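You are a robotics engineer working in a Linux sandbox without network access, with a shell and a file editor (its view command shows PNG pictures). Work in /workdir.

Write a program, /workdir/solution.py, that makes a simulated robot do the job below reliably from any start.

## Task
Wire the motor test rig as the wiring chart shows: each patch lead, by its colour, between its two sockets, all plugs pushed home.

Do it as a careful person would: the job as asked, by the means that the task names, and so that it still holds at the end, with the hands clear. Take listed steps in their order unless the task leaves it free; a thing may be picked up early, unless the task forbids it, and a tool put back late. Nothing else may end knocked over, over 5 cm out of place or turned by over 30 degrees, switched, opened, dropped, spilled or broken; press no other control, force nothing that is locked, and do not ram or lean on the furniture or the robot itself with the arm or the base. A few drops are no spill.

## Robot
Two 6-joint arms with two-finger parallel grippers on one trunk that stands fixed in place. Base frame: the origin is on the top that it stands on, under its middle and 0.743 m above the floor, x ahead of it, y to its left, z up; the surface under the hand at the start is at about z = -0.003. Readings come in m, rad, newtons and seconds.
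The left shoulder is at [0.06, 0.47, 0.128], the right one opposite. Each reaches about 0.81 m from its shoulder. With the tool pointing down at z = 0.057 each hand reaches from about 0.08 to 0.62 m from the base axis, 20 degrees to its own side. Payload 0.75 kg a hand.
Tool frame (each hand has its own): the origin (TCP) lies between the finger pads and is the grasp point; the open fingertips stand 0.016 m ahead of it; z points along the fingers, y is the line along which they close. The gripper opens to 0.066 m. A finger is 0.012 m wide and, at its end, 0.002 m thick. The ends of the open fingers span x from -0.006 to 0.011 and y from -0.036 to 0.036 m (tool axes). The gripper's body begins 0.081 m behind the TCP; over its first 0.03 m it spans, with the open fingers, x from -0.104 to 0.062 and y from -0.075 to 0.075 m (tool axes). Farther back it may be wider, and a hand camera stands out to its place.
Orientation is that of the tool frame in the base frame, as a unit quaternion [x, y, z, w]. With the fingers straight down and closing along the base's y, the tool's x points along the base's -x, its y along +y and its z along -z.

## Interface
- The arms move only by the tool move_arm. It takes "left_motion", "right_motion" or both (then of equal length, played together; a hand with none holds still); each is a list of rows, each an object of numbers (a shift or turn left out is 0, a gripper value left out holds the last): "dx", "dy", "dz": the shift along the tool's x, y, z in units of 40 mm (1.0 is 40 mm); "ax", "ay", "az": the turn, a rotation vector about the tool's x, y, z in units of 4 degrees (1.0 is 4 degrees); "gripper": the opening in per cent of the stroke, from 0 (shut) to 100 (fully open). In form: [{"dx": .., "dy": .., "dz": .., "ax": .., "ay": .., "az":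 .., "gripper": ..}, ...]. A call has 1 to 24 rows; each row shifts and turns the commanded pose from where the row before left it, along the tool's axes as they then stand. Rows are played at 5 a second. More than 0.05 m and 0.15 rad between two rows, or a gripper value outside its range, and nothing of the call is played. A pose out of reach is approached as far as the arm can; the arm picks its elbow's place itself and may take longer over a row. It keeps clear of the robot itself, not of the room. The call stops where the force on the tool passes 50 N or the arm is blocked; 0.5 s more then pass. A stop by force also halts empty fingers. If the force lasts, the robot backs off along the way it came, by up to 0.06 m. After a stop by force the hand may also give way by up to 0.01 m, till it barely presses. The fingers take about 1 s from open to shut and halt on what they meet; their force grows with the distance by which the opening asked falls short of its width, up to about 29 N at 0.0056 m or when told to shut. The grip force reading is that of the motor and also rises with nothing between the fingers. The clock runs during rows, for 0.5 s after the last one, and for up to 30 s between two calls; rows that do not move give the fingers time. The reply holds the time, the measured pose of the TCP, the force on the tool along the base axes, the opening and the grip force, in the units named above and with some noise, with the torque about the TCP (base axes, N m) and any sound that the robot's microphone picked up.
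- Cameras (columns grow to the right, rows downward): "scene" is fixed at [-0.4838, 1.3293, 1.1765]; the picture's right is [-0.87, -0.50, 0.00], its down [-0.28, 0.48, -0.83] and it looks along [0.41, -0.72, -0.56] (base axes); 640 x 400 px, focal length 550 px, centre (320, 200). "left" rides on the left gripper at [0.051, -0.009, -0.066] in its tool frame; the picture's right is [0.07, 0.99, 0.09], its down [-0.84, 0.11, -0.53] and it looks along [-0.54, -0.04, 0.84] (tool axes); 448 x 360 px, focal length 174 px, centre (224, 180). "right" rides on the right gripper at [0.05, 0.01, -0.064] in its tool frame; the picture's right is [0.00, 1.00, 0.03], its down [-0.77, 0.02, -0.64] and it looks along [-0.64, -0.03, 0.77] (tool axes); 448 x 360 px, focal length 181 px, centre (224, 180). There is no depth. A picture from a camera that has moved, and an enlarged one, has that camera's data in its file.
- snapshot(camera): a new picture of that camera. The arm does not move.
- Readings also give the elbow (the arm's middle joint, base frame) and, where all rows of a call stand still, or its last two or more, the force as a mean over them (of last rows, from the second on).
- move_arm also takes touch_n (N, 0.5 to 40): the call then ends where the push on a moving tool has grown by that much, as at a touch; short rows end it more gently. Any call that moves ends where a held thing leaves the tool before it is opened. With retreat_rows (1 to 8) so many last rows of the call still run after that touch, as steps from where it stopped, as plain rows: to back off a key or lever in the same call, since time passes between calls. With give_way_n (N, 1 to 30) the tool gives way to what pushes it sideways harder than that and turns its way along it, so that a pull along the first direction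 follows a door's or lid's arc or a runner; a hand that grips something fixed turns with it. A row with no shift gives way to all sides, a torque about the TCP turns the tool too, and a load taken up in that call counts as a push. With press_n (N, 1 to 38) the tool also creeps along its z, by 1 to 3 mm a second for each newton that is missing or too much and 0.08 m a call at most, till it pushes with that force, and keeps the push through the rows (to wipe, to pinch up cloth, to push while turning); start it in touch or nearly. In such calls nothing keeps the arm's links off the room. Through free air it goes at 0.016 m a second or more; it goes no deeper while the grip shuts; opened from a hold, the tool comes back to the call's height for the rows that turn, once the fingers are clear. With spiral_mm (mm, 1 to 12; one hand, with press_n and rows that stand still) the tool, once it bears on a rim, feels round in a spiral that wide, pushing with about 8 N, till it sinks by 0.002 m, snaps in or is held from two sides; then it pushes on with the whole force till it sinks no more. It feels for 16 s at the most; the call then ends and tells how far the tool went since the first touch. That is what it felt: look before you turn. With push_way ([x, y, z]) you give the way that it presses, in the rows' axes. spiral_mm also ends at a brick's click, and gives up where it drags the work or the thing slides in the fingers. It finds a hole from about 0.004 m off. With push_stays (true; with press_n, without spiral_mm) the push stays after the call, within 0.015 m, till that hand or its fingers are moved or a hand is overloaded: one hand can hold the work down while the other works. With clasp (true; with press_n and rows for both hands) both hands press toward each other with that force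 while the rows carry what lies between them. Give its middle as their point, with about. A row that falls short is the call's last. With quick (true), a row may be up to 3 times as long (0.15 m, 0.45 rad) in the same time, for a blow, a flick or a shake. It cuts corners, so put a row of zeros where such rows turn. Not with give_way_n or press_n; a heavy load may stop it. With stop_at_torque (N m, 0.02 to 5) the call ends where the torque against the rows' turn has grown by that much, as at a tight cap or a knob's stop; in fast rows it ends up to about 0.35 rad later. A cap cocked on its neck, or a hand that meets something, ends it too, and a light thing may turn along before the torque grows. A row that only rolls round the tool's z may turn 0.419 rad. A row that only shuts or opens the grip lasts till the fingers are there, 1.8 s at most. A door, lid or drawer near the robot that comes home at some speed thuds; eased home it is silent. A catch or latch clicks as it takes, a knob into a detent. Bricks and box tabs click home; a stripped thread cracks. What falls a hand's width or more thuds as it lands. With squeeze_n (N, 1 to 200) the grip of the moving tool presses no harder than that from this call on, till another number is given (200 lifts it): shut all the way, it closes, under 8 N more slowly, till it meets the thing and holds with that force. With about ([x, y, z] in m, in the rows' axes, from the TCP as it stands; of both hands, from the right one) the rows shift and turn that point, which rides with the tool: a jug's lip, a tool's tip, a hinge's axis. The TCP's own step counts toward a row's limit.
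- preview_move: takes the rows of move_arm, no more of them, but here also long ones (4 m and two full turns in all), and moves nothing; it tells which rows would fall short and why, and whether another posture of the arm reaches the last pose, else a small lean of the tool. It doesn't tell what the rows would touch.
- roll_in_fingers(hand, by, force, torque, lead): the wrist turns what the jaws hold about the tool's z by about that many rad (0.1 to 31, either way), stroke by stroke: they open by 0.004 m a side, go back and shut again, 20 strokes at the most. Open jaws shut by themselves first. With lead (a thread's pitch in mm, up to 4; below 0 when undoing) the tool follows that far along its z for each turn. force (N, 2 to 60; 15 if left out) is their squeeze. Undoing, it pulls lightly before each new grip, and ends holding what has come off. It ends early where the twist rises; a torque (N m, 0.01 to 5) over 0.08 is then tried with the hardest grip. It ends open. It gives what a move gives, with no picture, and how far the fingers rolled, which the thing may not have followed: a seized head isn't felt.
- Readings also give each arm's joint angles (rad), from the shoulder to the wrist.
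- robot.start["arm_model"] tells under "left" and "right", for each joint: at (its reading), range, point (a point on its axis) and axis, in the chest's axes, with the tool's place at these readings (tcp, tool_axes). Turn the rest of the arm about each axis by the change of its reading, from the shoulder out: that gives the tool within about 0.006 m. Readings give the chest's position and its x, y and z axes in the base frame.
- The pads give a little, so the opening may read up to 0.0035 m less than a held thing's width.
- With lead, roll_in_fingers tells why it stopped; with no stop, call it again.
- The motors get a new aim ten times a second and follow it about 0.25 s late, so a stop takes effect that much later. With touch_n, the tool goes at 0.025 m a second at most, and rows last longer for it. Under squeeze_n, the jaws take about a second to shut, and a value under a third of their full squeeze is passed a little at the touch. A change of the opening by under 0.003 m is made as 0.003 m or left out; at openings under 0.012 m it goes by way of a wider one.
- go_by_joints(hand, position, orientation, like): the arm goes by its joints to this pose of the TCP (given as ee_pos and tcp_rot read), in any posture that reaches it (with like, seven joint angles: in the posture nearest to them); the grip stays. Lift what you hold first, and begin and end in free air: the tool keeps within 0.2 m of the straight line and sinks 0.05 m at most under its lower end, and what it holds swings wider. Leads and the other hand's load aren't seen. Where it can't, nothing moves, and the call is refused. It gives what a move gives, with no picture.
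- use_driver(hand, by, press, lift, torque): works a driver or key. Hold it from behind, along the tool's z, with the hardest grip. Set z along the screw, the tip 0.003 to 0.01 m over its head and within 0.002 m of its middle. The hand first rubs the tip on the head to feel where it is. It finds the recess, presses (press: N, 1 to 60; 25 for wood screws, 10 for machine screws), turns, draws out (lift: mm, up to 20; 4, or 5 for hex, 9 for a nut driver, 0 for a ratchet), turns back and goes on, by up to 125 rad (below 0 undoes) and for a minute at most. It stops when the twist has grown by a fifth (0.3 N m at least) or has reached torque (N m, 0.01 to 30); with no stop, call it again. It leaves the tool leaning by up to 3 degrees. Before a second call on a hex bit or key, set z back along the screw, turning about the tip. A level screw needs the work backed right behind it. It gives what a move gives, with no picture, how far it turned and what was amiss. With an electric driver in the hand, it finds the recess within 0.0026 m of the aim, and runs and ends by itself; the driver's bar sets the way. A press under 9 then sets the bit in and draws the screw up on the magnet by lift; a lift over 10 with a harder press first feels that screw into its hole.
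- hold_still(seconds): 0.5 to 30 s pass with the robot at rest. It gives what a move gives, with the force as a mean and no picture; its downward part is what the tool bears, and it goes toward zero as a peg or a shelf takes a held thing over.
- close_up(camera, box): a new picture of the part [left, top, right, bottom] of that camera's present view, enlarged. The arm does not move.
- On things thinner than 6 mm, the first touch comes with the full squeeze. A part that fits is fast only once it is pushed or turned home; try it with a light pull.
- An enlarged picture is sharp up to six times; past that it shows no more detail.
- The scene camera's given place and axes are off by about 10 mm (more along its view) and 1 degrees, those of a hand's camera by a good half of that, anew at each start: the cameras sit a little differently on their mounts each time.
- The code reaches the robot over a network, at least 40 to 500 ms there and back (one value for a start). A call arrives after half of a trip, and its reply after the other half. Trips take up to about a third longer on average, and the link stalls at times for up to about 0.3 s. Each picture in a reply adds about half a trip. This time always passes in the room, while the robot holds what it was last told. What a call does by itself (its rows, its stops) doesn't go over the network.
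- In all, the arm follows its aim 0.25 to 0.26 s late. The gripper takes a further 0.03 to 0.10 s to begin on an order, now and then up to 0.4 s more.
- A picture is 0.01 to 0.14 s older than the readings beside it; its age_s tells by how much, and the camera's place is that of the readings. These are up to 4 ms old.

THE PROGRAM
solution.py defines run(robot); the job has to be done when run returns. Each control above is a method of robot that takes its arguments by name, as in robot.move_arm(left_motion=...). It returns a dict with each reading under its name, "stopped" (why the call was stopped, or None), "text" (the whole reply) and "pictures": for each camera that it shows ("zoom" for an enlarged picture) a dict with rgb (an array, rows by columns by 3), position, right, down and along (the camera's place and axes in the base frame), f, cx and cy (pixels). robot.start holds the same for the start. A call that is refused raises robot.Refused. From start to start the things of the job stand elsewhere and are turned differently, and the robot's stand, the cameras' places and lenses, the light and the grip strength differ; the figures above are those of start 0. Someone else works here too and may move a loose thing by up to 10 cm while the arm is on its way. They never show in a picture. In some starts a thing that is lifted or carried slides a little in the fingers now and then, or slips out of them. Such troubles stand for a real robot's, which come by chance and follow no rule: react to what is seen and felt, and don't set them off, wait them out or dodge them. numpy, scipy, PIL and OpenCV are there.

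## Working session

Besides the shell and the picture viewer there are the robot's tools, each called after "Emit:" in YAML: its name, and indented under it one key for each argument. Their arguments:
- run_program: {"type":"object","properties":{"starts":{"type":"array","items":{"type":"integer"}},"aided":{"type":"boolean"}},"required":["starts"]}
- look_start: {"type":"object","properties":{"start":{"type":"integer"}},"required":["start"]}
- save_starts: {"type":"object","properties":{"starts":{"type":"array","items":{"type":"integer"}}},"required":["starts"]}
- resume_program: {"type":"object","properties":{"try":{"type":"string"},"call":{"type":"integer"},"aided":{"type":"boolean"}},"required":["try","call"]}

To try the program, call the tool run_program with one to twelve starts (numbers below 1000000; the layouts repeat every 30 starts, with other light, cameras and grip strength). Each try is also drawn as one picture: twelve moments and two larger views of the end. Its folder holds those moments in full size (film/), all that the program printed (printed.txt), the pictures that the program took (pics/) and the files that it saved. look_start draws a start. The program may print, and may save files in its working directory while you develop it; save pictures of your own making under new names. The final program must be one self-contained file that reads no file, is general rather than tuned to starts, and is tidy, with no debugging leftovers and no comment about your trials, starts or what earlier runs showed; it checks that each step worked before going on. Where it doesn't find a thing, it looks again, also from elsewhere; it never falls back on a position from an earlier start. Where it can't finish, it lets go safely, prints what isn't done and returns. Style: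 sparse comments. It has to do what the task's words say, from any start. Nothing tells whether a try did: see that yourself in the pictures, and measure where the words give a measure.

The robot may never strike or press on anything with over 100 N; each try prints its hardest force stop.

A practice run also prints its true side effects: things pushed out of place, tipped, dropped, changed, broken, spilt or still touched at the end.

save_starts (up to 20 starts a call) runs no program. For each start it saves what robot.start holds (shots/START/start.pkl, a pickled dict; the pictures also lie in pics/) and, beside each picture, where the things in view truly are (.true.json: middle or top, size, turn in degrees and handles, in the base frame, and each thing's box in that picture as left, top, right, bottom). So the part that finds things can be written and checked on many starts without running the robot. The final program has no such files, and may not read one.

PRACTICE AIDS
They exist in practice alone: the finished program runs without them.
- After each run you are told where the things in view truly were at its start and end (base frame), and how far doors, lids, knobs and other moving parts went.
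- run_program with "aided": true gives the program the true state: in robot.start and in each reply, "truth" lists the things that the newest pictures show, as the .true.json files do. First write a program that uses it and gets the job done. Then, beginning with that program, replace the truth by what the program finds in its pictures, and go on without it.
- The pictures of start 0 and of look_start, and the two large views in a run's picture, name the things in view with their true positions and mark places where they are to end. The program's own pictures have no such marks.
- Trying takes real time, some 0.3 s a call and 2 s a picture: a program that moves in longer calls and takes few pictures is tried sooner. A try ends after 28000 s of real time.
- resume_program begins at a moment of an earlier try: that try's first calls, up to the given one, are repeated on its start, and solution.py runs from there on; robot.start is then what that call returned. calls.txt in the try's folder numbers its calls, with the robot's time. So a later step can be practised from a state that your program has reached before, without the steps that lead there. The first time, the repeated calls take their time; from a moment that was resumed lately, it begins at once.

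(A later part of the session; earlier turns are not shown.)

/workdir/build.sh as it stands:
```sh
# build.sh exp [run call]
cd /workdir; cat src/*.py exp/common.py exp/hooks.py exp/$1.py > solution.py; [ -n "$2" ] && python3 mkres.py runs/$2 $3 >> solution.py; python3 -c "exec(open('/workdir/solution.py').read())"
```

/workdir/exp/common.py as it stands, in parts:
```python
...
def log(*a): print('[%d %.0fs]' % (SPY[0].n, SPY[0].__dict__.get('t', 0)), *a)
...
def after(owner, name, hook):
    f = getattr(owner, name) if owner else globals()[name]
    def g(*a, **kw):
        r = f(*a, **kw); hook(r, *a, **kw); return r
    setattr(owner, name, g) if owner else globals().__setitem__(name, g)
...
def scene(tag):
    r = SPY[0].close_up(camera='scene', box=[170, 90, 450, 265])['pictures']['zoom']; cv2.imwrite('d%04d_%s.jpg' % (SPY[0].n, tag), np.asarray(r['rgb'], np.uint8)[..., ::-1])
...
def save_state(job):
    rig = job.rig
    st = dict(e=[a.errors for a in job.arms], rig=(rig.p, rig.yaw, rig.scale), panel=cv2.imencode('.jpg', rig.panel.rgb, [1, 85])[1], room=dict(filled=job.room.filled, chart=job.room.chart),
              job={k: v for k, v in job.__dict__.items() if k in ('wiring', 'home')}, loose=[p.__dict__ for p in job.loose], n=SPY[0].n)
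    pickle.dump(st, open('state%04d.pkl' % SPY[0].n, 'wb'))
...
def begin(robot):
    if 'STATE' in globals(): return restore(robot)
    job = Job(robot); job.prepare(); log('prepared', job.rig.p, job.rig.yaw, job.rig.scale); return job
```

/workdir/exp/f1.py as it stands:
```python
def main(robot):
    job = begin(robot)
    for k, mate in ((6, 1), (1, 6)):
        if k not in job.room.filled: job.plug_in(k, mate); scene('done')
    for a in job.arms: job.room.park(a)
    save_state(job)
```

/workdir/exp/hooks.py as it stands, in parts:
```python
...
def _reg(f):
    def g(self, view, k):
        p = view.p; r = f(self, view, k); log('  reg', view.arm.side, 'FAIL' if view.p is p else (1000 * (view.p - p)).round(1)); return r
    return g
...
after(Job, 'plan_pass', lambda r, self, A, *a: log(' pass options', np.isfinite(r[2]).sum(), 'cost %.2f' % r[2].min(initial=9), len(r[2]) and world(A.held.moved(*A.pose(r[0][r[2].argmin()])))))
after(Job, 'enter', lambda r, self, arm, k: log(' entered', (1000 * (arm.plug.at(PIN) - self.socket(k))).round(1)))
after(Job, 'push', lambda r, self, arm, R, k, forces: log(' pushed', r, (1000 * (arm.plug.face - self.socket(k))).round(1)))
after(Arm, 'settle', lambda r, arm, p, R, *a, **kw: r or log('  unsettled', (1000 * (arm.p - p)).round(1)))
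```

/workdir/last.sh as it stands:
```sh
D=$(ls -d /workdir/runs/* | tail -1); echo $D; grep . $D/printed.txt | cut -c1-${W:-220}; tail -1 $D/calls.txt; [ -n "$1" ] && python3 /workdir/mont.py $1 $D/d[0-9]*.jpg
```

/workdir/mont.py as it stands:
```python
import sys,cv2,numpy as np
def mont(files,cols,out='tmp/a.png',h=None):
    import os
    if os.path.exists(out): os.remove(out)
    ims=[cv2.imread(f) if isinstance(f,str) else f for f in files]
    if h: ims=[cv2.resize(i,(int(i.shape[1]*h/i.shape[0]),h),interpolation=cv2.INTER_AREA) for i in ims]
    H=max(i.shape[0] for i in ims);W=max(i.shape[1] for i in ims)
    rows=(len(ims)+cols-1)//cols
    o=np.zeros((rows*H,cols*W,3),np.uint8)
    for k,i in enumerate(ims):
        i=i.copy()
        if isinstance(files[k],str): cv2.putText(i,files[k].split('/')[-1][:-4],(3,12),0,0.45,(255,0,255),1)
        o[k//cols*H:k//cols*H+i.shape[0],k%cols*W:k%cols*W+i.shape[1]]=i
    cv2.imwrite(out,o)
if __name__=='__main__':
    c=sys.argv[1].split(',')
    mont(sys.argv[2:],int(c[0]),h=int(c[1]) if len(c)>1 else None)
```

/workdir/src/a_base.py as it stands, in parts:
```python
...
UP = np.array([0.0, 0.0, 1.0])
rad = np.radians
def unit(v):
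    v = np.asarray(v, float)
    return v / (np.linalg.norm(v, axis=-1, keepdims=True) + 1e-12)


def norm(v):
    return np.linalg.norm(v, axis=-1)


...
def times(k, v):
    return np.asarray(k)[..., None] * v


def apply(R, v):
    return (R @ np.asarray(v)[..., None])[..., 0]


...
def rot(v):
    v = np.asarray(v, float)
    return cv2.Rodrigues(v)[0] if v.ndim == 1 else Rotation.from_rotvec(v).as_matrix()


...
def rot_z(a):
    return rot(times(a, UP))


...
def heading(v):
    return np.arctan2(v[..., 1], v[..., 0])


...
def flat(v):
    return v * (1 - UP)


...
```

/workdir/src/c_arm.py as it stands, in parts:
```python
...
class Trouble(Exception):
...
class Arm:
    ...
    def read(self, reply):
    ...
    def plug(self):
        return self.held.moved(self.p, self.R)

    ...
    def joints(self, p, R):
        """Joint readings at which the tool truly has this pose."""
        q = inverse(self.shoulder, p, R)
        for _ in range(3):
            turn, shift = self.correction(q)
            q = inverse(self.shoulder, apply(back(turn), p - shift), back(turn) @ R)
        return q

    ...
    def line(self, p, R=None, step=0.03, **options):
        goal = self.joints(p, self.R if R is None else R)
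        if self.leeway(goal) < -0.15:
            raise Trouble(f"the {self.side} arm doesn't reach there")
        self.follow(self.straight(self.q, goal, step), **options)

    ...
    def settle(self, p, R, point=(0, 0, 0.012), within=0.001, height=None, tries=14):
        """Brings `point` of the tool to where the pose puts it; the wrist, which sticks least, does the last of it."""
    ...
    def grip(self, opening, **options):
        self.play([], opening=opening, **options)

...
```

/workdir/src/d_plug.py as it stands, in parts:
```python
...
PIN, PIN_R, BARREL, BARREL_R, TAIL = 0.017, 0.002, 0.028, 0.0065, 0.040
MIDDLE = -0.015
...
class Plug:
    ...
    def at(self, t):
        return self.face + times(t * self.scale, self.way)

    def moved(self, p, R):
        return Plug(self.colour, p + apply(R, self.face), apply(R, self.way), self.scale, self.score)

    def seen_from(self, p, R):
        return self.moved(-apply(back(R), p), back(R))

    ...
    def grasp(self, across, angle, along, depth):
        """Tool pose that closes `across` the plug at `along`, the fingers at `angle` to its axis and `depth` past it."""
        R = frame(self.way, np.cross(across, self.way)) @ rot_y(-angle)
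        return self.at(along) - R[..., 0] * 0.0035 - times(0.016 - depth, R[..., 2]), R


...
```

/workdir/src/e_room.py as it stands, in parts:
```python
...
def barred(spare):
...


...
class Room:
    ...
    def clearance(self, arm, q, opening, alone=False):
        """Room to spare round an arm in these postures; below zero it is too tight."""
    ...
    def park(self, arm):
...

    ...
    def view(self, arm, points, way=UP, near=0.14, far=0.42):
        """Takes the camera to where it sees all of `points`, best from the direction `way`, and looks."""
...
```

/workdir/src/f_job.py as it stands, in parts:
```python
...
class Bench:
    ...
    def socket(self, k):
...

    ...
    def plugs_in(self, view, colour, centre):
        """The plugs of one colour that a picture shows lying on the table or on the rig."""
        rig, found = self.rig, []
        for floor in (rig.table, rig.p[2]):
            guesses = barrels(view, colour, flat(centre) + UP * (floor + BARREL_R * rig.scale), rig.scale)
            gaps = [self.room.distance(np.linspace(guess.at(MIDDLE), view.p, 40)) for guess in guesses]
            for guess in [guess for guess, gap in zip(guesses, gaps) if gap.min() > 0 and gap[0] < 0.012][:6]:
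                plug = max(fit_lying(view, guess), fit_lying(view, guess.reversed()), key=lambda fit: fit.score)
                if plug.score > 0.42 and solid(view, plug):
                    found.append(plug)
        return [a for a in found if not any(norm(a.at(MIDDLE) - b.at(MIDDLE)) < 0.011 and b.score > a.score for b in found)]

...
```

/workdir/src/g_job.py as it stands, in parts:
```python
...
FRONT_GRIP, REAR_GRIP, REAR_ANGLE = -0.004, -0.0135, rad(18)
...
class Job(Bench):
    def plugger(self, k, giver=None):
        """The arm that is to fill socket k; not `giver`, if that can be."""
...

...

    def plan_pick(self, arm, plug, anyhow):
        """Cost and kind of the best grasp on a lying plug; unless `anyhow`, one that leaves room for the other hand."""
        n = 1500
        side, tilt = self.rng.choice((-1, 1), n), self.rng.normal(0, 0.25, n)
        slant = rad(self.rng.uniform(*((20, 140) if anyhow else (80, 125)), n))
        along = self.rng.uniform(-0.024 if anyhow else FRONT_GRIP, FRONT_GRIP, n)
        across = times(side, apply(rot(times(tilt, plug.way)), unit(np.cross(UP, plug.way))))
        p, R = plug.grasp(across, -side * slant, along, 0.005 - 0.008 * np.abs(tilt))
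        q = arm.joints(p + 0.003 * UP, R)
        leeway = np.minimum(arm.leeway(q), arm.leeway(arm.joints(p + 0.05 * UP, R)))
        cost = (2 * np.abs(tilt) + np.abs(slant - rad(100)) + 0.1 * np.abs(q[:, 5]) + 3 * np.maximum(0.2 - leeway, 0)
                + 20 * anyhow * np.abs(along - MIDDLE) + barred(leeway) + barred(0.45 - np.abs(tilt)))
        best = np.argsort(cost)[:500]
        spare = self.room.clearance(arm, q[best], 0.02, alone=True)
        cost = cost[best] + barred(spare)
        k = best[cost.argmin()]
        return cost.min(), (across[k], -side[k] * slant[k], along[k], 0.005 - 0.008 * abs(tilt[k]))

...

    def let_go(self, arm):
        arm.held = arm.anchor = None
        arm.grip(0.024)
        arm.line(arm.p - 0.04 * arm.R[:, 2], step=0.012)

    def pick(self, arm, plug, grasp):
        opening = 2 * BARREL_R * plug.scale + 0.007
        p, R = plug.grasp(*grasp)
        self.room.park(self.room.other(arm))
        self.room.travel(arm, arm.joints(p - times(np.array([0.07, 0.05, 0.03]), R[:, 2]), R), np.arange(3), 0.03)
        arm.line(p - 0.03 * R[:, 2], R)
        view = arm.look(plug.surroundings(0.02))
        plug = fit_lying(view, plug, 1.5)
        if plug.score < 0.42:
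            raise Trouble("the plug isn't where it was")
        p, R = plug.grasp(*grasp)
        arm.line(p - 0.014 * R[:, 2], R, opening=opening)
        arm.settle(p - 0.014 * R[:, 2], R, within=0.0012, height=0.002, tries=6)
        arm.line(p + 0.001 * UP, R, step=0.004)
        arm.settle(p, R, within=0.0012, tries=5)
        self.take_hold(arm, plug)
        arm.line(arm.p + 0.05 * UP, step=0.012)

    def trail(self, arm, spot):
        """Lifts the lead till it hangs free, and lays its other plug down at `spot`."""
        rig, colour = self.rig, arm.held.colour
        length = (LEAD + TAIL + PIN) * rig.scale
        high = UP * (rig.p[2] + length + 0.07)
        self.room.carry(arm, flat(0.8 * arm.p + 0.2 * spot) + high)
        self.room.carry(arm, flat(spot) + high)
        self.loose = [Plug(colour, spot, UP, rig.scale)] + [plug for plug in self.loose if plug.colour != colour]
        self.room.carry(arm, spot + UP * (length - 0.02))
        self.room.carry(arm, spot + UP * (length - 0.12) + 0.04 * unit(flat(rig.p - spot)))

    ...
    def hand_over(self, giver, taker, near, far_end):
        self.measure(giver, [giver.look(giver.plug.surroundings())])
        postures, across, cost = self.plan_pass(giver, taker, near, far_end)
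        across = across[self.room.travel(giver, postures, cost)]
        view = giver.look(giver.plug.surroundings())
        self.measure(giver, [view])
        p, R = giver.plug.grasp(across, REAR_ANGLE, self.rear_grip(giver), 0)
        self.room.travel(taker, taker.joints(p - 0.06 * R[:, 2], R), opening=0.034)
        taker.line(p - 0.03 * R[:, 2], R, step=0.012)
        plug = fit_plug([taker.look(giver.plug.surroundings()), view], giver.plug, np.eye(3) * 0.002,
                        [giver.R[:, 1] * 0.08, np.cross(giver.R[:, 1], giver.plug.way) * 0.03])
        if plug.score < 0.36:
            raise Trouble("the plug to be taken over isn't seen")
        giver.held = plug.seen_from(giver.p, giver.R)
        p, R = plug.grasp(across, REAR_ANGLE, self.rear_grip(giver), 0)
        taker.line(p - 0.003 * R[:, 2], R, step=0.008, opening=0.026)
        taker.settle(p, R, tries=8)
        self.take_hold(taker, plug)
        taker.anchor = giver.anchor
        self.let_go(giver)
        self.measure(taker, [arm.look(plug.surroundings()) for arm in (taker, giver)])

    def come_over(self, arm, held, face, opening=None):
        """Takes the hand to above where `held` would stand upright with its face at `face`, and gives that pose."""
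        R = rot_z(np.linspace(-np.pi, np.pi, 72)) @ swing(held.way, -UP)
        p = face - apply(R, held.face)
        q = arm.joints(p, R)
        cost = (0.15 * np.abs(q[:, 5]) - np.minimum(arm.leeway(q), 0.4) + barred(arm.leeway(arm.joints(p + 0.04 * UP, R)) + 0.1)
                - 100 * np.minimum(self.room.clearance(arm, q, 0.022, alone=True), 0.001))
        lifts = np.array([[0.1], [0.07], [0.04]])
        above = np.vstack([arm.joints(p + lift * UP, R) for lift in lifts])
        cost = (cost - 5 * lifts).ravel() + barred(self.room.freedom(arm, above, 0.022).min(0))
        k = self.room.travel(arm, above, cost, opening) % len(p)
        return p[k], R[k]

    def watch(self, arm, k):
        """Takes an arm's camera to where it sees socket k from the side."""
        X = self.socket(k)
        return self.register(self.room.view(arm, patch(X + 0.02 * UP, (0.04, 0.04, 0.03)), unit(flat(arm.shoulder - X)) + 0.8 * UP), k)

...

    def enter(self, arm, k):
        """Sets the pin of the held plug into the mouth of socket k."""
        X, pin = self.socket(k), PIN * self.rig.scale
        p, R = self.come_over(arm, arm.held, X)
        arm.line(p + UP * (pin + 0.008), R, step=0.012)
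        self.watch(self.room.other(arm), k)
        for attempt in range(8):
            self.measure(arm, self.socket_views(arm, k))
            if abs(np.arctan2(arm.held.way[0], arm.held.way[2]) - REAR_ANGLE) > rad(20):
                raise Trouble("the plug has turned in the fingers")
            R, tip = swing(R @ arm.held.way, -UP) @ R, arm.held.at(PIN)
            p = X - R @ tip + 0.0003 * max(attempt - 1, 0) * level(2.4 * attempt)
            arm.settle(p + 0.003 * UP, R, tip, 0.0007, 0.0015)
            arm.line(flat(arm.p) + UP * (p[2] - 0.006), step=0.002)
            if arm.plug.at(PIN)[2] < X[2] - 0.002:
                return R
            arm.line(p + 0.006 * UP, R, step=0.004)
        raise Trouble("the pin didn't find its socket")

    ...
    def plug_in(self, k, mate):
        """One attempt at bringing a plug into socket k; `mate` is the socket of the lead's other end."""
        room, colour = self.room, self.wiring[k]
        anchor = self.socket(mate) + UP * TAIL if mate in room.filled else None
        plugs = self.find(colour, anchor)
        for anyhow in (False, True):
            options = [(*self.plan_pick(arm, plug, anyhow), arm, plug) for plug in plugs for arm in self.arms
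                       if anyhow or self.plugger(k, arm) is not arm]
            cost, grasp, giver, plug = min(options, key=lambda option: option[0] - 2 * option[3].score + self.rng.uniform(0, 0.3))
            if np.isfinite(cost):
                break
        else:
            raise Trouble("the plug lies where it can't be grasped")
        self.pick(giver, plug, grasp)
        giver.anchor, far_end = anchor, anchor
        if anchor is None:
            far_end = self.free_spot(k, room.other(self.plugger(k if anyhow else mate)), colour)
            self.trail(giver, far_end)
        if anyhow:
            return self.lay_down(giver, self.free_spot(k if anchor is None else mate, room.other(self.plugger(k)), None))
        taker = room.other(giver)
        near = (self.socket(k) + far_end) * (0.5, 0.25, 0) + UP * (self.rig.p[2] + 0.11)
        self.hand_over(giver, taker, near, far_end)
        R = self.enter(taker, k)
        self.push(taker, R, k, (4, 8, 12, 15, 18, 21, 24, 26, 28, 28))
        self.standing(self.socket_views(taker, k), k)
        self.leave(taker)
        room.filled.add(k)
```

Emit:
run_program:
  starts: [3]
  aided: true

```text
start 3: the program ran to its end; ended at 268 s after 132 calls; force stops 0; side effects: none; picture: runs/028_start3/film.png
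truly, at the start (base frame, m): red patch lead middle [0.33, -0.356, 0.001]; red banana plug middle [0.311, -0.252, 0.005], turned 6.0 degrees; red banana plug middle [0.347, -0.267, 0.005], turned 11.0 degrees; yellow patch lead middle [0.134, 0.083, 0.001]; yellow banana plug middle [0.158, 0.0, 0.005], turned 42.0 degrees; yellow banana plug middle [0.209, 0.003, 0.005], turned 43.0 degrees; green patch lead middle [0.404, -0.348, 0.001]; green banana plug middle [0.369, -0.232, 0.005], turned 3.0 degrees; green banana plug middle [0.432, -0.292, 0.005], turned 40.0 degrees; white patch lead middle [0.408, 0.288, 0.001]; white banana plug middle [0.35, 0.208, 0.005], turned -44.0 degrees; white banana plug middle [0.397, 0.193, 0.005], turned -21.0 degrees; blue patch lead middle [0.255, 0.294, 0.001]; blue banana plug middle [0.298, 0.195, 0.005], turned 37.0 degrees; blue banana plug middle [0.283, 0.244, 0.006], turned -34.0 degrees; black patch lead middle [0.092, -0.222, 0.001]
truly, at the end (base frame, m): red patch lead middle [0.33, -0.356, 0.001]; red banana plug middle [0.311, -0.252, 0.005], turned 6.0 degrees; red banana plug middle [0.347, -0.267, 0.005], turned 11.0 degrees; yellow patch lead middle [0.134, 0.083, 0.001]; yellow banana plug middle [0.158, 0.0, 0.005], turned 42.0 degrees; yellow banana plug middle [0.209, 0.003, 0.005], turned 43.0 degrees; green patch lead middle [0.254, 0.002, 0.081]; green banana plug middle [0.275, 0.091, 0.056], turned -80.0 degrees; green banana plug middle [0.243, 0.02, 0.005], turned -170.0 degrees; white patch lead middle [0.408, 0.288, 0.001]; white banana plug middle [0.397, 0.193, 0.005], turned -21.0 degrees; blue patch lead middle [0.255, 0.294, 0.001]; blue banana plug middle [0.298, 0.195, 0.005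], turned 37.0 degrees; blue banana plug middle [0.283, 0.244, 0.006], turned -34.0 degrees; black patch lead middle [0.092, -0.222, 0.001]; black banana plug middle [0.12, -0.127, 0.005], turned -29.0 degrees
```

```bash
cd /workdir; sh last.sh 6,230
```

```text
/workdir/runs/028_start3
[52 98s] prepared [ 0.357 -0.018  0.045] 0.06401789430664215 1.0243282068014496
[52 98s] PLUG_IN 6 green
[56 106s]  survey [ 0.137  0.221 -0.001] []
[58 114s]  survey [ 0.287  0.221 -0.001] ['blue [0.284 0.245 0.004] [-0.6  -0.8   0.03] 0.59', 'blue [0.298 0.196 0.003] [ 0.53 -0.85  0.01] 0.60', 'white [0.351 0.209 0.005] [-0.7  -0.71  0.  ] 0.51', 'white [0.398 0.19
[60 124s]  survey [ 0.437  0.221 -0.001] ['white [0.398 0.193 0.006] [-0.36 -0.93  0.02] 0.53']
[64 136s]  survey [ 0.137 -0.229 -0.001] []
[66 144s]  survey [ 0.287 -0.229 -0.001] ['red [ 0.347 -0.266  0.003] [-0.2   0.98 -0.02] 0.60', 'red [ 0.311 -0.252  0.004] [-0.1  1.   0. ] 0.60', 'green [ 0.369 -0.231  0.004] [-0.05  1.   -0.01] 0.57', 'green [ 0.369
[66 144s]  pick right green [ 0.369 -0.231  0.004] [-0.05  1.   -0.01] 0.57 tilt -0 beta -99 along -0.0040
[69 154s]   fit pick green [ 0.369 -0.231  0.003] [-0.04  1.   -0.03] 0.70 moved [-0.2  0.2 -0.6]
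[76 164s]   unsettled [-0.4  0.9  1.3]
[77 166s]   shut right 0.0118 21.2
[82 179s]  trailed [ 0.168  0.03  -0.001]
[83 179s]   held right face [ 1.3  0.1 11.1] beta -103.2 wy 0.013 score 0.86
[83 179s]  pass options 1220 cost -0.94 green [0.289 0.037 0.137] [ 0.93 -0.34  0.1 ] 0.86
[85 186s]   held right face [ 0.4 -0.3 12.3] beta -98.0 wy 0.005 score 0.78
[89 195s]   fit hand_over green [0.287 0.037 0.139] [ 0.94 -0.32  0.09] 0.85 moved [-1.  -0.6  2.1]
[94 203s]   shut left 0.0118 21.4
[98 206s]   held left face [ 7.3  0.1 29.5] beta 15.6 wy -0.007 score 0.69
[103 220s]   reg right [ 0.1 -0.1  0.1]
[104 220s]   reg left [-0.1  0.3  0.1]
[105 220s]   reg right [ 0.1 -0.1  0.1]
[105 220s]   held left face [ 7.6  0.  29.9] beta 16.6 wy 0.003 score 0.59
[112 231s]   reg left [-0.3  0.2 -0.3]
[113 231s]   reg right [ 0.2 -0.1  0.1]
[113 231s]   held left face [ 8.2 -0.1 29.8] beta 21.7 wy -0.005 score 0.61
[115 236s]  entered [-0.2  0.5 -4.8]
[121 249s]    ! None ['heard: snap']
[122 254s]  pushed True [ 0.1  0.1 -0.3]
[123 254s]   reg left [-0.3  0.2 -0.2]
[124 254s]   reg right [ 0.1 -0.1  0.2]
[124 254s]   fit standing green [0.275 0.092 0.056] [ 0.    0.01 -1.  ] 0.46 moved [-0.3  0.2 -3.5]
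[128 260s] PLUG_IN 1 green
[132 268s]  survey [ 0.168  0.03  -0.016] ['green [0.244 0.021 0.005] [-0.18  0.98 -0.01] 0.48']
[132 268s] Traceback (most recent call last):
  File "solution.py", line 1272, in run
    try: main(SPY[0])
         ~~~~^^^^^^^^
  File "solution.py", line 1349, in main
    if k not in job.room.filled: job.plug_in(k, mate); scene('done')
                                 ~~~~~~~~~~~^^^^^^^^^
  File "solution.py", line 1295, in g
    hook(*a, **kw); return f(*a, **kw)
                           ~^^^^^^^^^^
  File "solution.py", line 1240, in plug_in
    raise Trouble("the plug lies where it can't be grasped")
<run_path>.Trouble: the plug lies where it can't be grasped
132 268.0 s close_up
```

View /workdir/tmp/a.png

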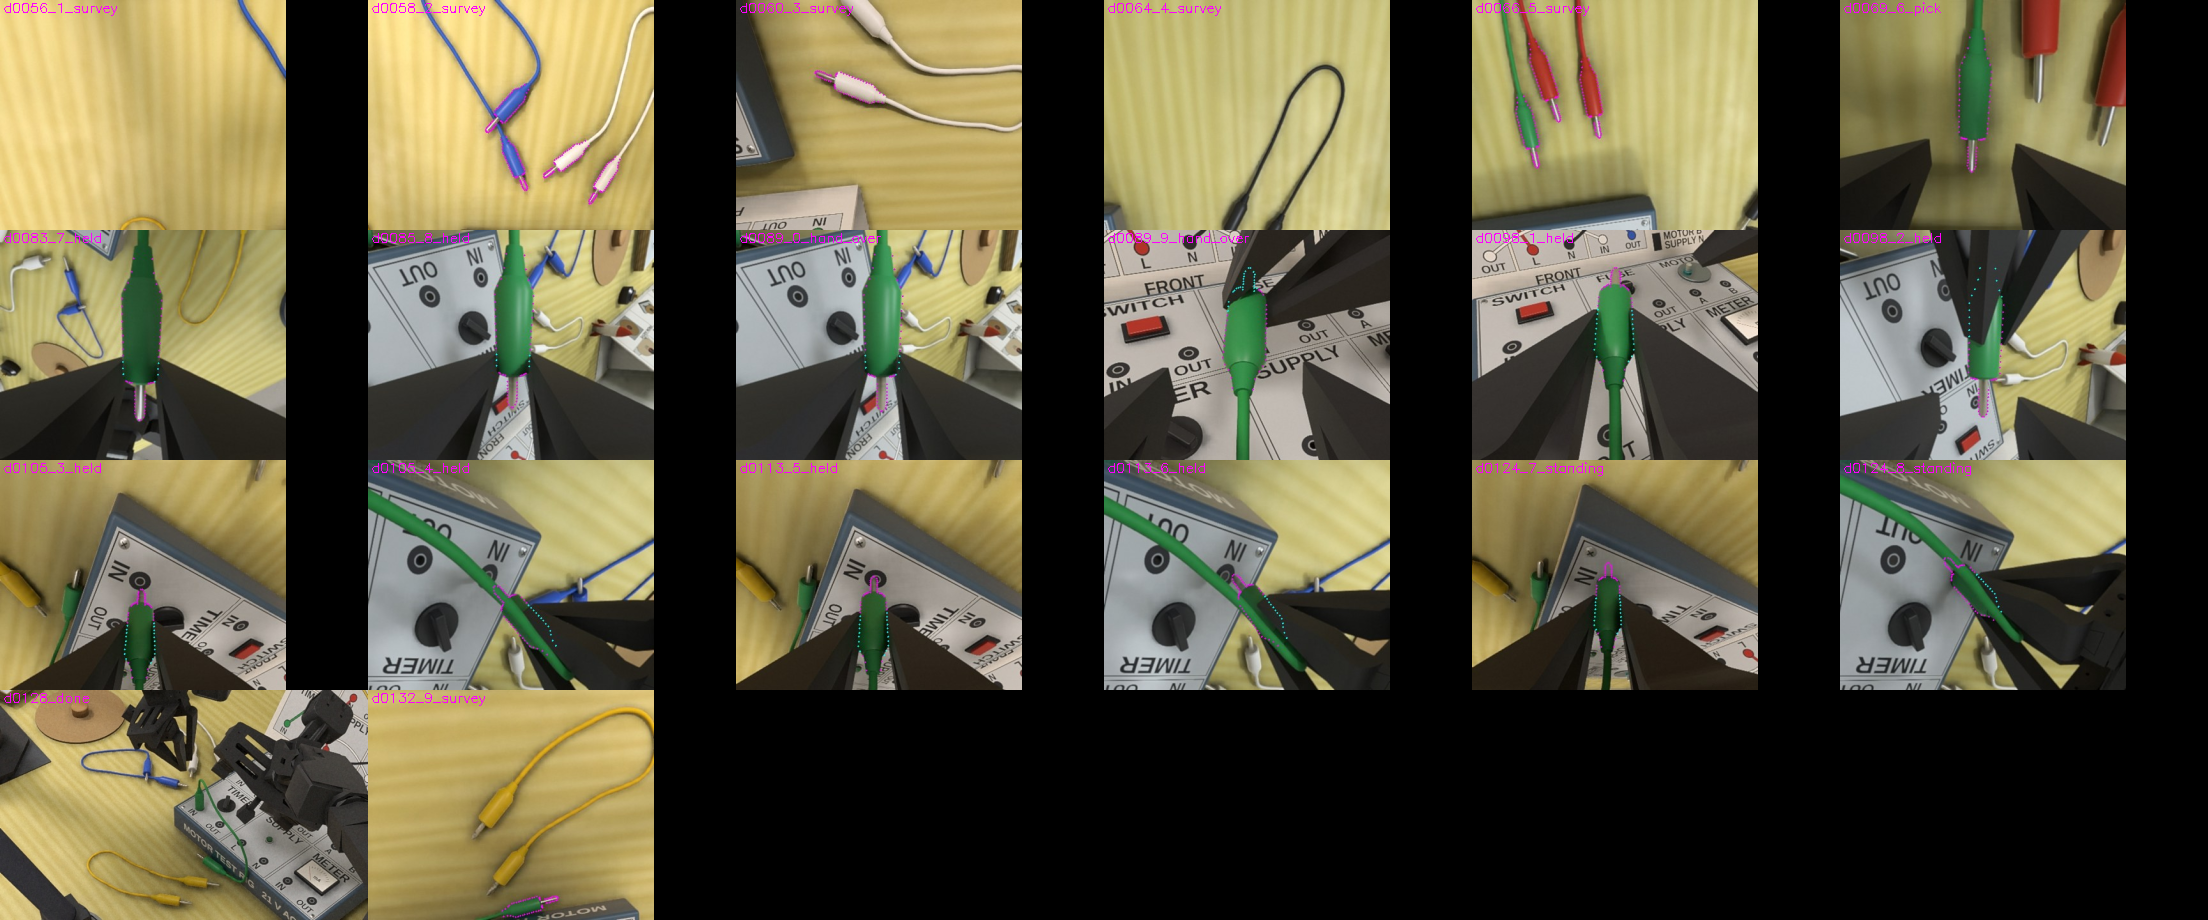

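```bash
cd /workdir && cat > ed.py <<'E'
def sub(f, *pairs):
    f = '/workdir/' + (f if '/' in f else 'src/' + f); s = open(f).read()
    for a, b in zip(pairs[::2], pairs[1::2]):
        assert s.count(a) == 1, (s.count(a), a)
        s = s.replace(a, b)
    open(f, 'w').write(s)
def between(f, a, b, new):
    f = '/workdir/' + (f if '/' in f else 'src/' + f); s = open(f).read(); assert s.count(a) == 1, a
    i = s.index(a); j = s.index(b, i + 1) if b else len(s)
    open(f, 'w').write(s[:i] + new + s[j:])
E
./py - <<'E'
from ed import *
sub('f_job.py','''        return [a for a in found if not any(norm(a.at(MIDDLE) - b.at(MIDDLE)) < 0.011 and b.score > a.score for b in found)]''',
'''        found.sort(key=lambda plug: -plug.score)
        return [a for k, a in enumerate(found) if all(norm(a.at(MIDDLE) - b.at(MIDDLE)) > 0.011 for b in found[:k])]''')
between('g_job.py','    def plan_pick','    def let_go','''    def plan_pick(self, arm, plug, along, slants):
        """Cost and kind of the best grasp at one place of a lying plug."""
        n = 1500
        side, tilt, slant = self.rng.choice((-1, 1), n), self.rng.normal(0, 0.3, n), rad(self.rng.uniform(*slants, n))
        across = times(side, apply(rot(times(tilt, plug.way)), unit(np.cross(UP, plug.way))))
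        opening = plug.width(along) + 0.005
        depth = 0.005 - opening / 2 * np.abs(tilt)
        p, R = plug.grasp(across, -side * slant, along, depth)
        q = arm.joints(p + 0.003 * UP, R)
        leeway = np.minimum(arm.leeway(q), arm.leeway(arm.joints(p + 0.05 * UP, R)))
        spare = self.room.clearance(arm, q, opening, alone=True)
        cost = (2 * np.abs(tilt) + np.abs(slant - rad(100)) + 0.1 * np.abs(q[:, 5]) + 3 * np.maximum(0.2 - leeway, 0)
                + 500 * np.maximum(0.002 - spare, 0) + barred(np.min([leeway, depth, spare + 0.001], 0)))
        k = cost.argmin()
        return cost[k], (across[k], -side[k] * slant[k], along, depth[k])

    def take_hold(self, arm, plug, along):
        arm.grip(0, squeeze_n=200)
        if not -0.003 < arm.width - plug.width(along) < 0.0005:
            raise Trouble(f"the {arm.side} hand missed the plug")
        held = plug.seen_from(arm.p, arm.R)
        arm.held = Plug(plug.colour, held.face * (1, 0, 1), held.way * (1, 0, 1), plug.scale)

''')
sub('d_plug.py','''    def moved(self''','''    def width(self, t):
        return 2 * self.scale * np.interp(t, (-TAIL, -0.0345, -BARREL, 0, 0.001), (0.0026, 0.0034, BARREL_R, BARREL_R, PIN_R))

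    def moved(self''')
sub('g_job.py',"opening = 2 * BARREL_R * plug.scale + 0.007","opening = plug.width(grasp[2]) + 0.006",
"self.take_hold(arm, plug)","self.take_hold(arm, plug, grasp[2])","self.take_hold(taker, plug)","self.take_hold(taker, plug, REAR_GRIP)",
"Plug(colour, spot, UP, rig.scale)","Plug(colour, spot, -UP, rig.scale)",
"unit(flat(arm.shoulder - X)) + 0.8 * UP), k)","unit(flat(arm.shoulder - X)) + 0.7 * UP, 0.25), k)",
'''        for anyhow in (False, True):
            options = [(*self.plan_pick(arm, plug, anyhow), arm, plug) for plug in plugs for arm in self.arms
                       if anyhow or self.plugger(k, arm) is not arm]
''','''        for anyhow, alongs, slants in ((False, [FRONT_GRIP], (80, 125)), (True, (-0.022, -0.006, 0.01), (45, 135))):
            options = [(*self.plan_pick(arm, plug, along, slants), arm, plug) for plug in plugs for along in alongs
                       for arm in self.arms if anyhow or self.plugger(k, arm) is not arm]
''',
"        lifts = np.array([[0.1], [0.07], [0.04]])","        lifts = np.array([[0.08], [0.06], [0.04]])",
'''            arm.settle(p + 0.003 * UP, R, tip, 0.0007, 0.0015)
            arm.line(flat(arm.p) + UP * (p[2] - 0.006), step=0.002)
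            if arm.plug.at(PIN)[2] < X[2] - 0.002:
                return R
''','''            arm.settle(p + 0.0025 * UP, R, tip, 0.0007, 0.0015)
            if self.dip(arm, X):
                return R
''',
'''    def enter(self''','''    def dip(self, arm, X):
        """Lowers the pin gently, and tells whether it sank below X."""
        arm.line(arm.p + UP * (X[2] - 0.005 - arm.plug.at(PIN)[2]), step=0.002)
        return arm.plug.at(PIN)[2] < X[2] - 0.002

    def enter(self''')
open('exp/hooks.py','a').write('''def _dip(f):
    def g(self, arm, X):
        A = rot_z(heading(X - arm.shoulder)); a = 1000 * (arm.plug.at(PIN) - X) @ A; r = f(self, arm, X); log('  dip', a.round(1), (1000 * (arm.plug.at(PIN) - X) @ A).round(1), r); return r
    return g
Job.dip = _dip(Job.dip)
''')
sub('exp/hooks.py',"after(Job, 'enter', lambda r, self, arm, k: log(' entered', (1000 * (arm.plug.at(PIN) - self.socket(k))).round(1)))\n","",
"log('  reg', view.arm.side, 'FAIL' if view.p is p else (1000 * (view.p - p)).round(1))","(view.p is p or norm(view.p - p) > 0.001) and log('  reg', view.arm.side, 'FAIL' if view.p is p else (1000 * (view.p - p)).round(1))")
open('exp/f1.py','w').write('''for _n in ('trail', 'hand_over', 'come_over', 'leave'): after(Job, _n, lambda r, *a, _n=_n: scene(_n))
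def main(robot):
    job = begin(robot)
    for k, mate in ((6, 1), (1, 6), (11, 4), (4, 11)):
        while k not in job.room.filled: job.plug_in(k, mate)
    for a in job.arms: job.room.park(a)
    save_state(job); scene('end')
''')
E
sh build.sh f1 028_start3 52
```

```text
(no output)
```

Emit:
resume_program:
  try: "runs/028_start3"
  call: 52

```text
start 3: the program ran to its end; ended at 313 s after 106 calls; force stops 0; side effects: rig green lead b is still touched; picture: runs/029_start3/film.png
truly, at the start (base frame, m): red patch lead middle [0.33, -0.356, 0.001]; red banana plug middle [0.311, -0.252, 0.005], turned 6.0 degrees; red banana plug middle [0.347, -0.267, 0.005], turned 11.0 degrees; yellow patch lead middle [0.134, 0.083, 0.001]; yellow banana plug middle [0.158, 0.0, 0.005], turned 42.0 degrees; yellow banana plug middle [0.209, 0.003, 0.005], turned 43.0 degrees; green patch lead middle [0.404, -0.348, 0.001]; green banana plug middle [0.369, -0.232, 0.005], turned 3.0 degrees; green banana plug middle [0.432, -0.292, 0.005], turned 40.0 degrees; white patch lead middle [0.408, 0.288, 0.001]; white banana plug middle [0.35, 0.208, 0.005], turned -44.0 degrees; white banana plug middle [0.397, 0.193, 0.005], turned -21.0 degrees; blue patch lead middle [0.255, 0.294, 0.001]; blue banana plug middle [0.298, 0.195, 0.005], turned 37.0 degrees; blue banana plug middle [0.283, 0.244, 0.006], turned -34.0 degrees; black patch lead middle [0.092, -0.222, 0.001]
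truly, at the end (base frame, m): red patch lead middle [0.33, -0.356, 0.001]; red banana plug middle [0.311, -0.252, 0.005], turned 6.0 degrees; red banana plug middle [0.347, -0.267, 0.005], turned 11.0 degrees; yellow patch lead middle [0.143, 0.083, 0.001]; yellow banana plug middle [0.156, -0.004, 0.005], turned 31.0 degrees; yellow banana plug middle [0.202, -0.008, 0.005], turned 34.0 degrees; green patch lead middle [0.238, 0.122, 0.055]; green banana plug middle [0.275, 0.09, 0.056], turned -166.0 degrees; green banana plug middle [0.184, 0.027, 0.056], turned -25.0 degrees; white patch lead middle [0.408, 0.288, 0.001]; white banana plug middle [0.35, 0.208, 0.005], turned -44.0 degrees; white banana plug middle [0.397, 0.193, 0.005], turned -21.0 degrees; blue patch lead middle [0.255, 0.294, 0.001]; blue banana plug middle [0.298, 0.195, 0.005], turned 37.0 degrees; blue banana plug middle [0.283, 0.244, 0.006], turned -34.0 degrees; black patch lead middle [0.092, -0.222, 0.001]
```

```bash
cd /workdir; W=170 sh last.sh | grep -v survey; D=$(ls -d runs/* | tail -1); python3 mont.py 4,250 $(ls $D/d*.jpg | grep -E '[0-9]{4}_[a-z]')
```

```text
/workdir/runs/029_start3
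[55 102s] PLUG_IN 6 green
[69 151s]  pick right green [ 0.369 -0.231  0.004] [-0.05  1.   -0.01] 0.56 tilt 0 beta -98 along -0.0040
[72 162s]   fit pick green [ 0.369 -0.231  0.003] [-0.04  1.   -0.04] 0.67 moved [ 0.3  0.3 -1.1]
[80 174s]   unsettled [0.4 0.4 1.4]
[81 175s]   shut right 0.0116 21.3
[86 188s]  trailed [ 0.167  0.022 -0.001]
[88 188s]   held right face [ 0.1 -0.4 10.6] beta -102.8 wy -0.036 score 0.81
[88 188s]  pass options 1151 cost -0.87 green [0.256 0.046 0.163] [-0.58 -0.78 -0.23] 0.81
[91 200s]   held right face [ 1.4 -0.1  9.6] beta -101.9 wy 0.002 score 0.81
[95 209s]   fit hand_over green [0.257 0.045 0.164] [-0.58 -0.76 -0.27] 0.82 moved [ 0.  -0.1  0.1]
[104 222s]   unsettled [ 0.7  0.8 -1. ]
[105 224s]   shut left 0.012 21.2
[109 227s]   held left face [ 6.7 -0.2 30.6] beta 18.5 wy -0.012 score 0.73
[118 244s]   held left face [ 7.8 -0.2 30.2] beta 17.4 wy -0.012 score 0.57
[126 257s]   dip [ 0.  -0.7  2.5] [-0.  -0.3 -3.7] True
[131 268s]    ! None ['heard: snap']
[132 272s]  pushed True [-0.9  0.8 -0.1]
[134 272s]   fit standing green [0.275 0.092 0.056] [ 0.    0.01 -1.  ] 0.48 moved [-0.4  0.1 -3.7]
[138 278s] PLUG_IN 1 green
[142 287s]  pick right green [0.19  0.029 0.003] [-0.35 -0.94  0.02] 0.55 tilt 0 beta 99 along -0.0040
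[147 297s]   fit pick green [0.19  0.035 0.004] [-0.37 -0.93  0.05] 0.51 moved [-0.4  5.6  1. ]
[155 309s]   unsettled [0.2 2.4 1.2]
[156 310s]   shut right 0.0115 20.4
[158 312s]   held right face [14.9 -0.4  7.4] beta 100.2 wy -0.013 score 0.57
[158 312s] Traceback (most recent call last):
  File "solution.py", line 1278, in run
    try: main(SPY[0])
         ~~~~^^^^^^^^
  File "solution.py", line 1360, in main
    while k not in job.room.filled: job.plug_in(k, mate)
                                    ~~~~~~~~~~~^^^^^^^^^
  File "solution.py", line 1301, in g
    hook(*a, **kw); return f(*a, **kw)
                           ~^^^^^^^^^^
  File "solution.py", line 1256, in plug_in
    self.hand_over(giver, taker, near, far_end)
    ~~~~~~~~~~~~~~^^^^^^^^^^^^^^^^^^^^^^^^^^^^^
  File "solution.py", line 1296, in g
    r = f(*a, **kw); hook(r, *a, **kw); return r
  File "solution.py", line 1148, in hand_over
    postures, across, cost = self.plan_pass(giver, taker, near, far_end)
                             ~~~~~~~~~~~~~~^^^^^^^^^^^^^^^^^^^^^^^^^^^^^
  File "solution.py", line 1296, in g
    r = f(*a, **kw); hook(r, *a, **kw); return r
  File "solution.py", line 1123, in plan_pass
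    p2, R2 = giver.held.moved(p, R).grasp(self.rng.normal(size=(n, 3)), REAR_ANGLE, self.rear_grip(giver), 0)
                                                                                    ~~~~~~~~~~~~~~^^^^^^^
  File "solution.py", line 1143, in rear_grip
    raise Trouble("too little of the plug is free for the other hand")
<run_path>.Trouble: too little of the plug is free for the other hand
158 312.3 s close_up
```

View /workdir/tmp/a.png

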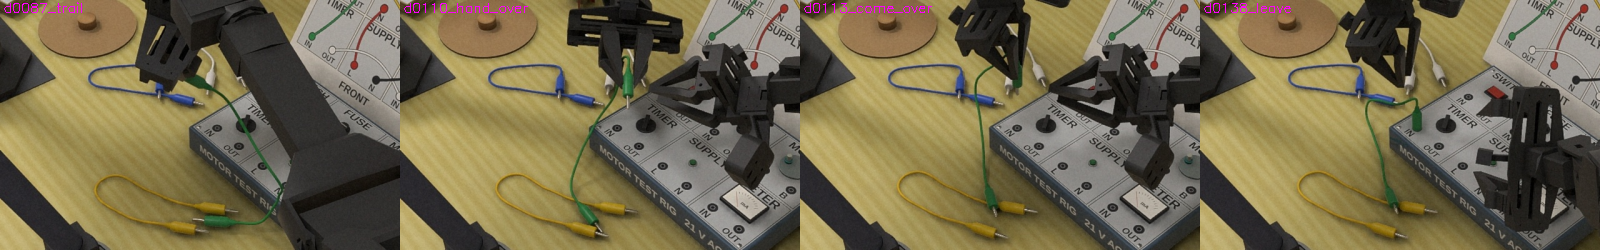

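```bash
cd /workdir && D=runs/029_start3; python3 mont.py 4 $D/d0118* $D/d0134* $D/d014[0-9]* $D/d015*
```

```text
(no output)
```

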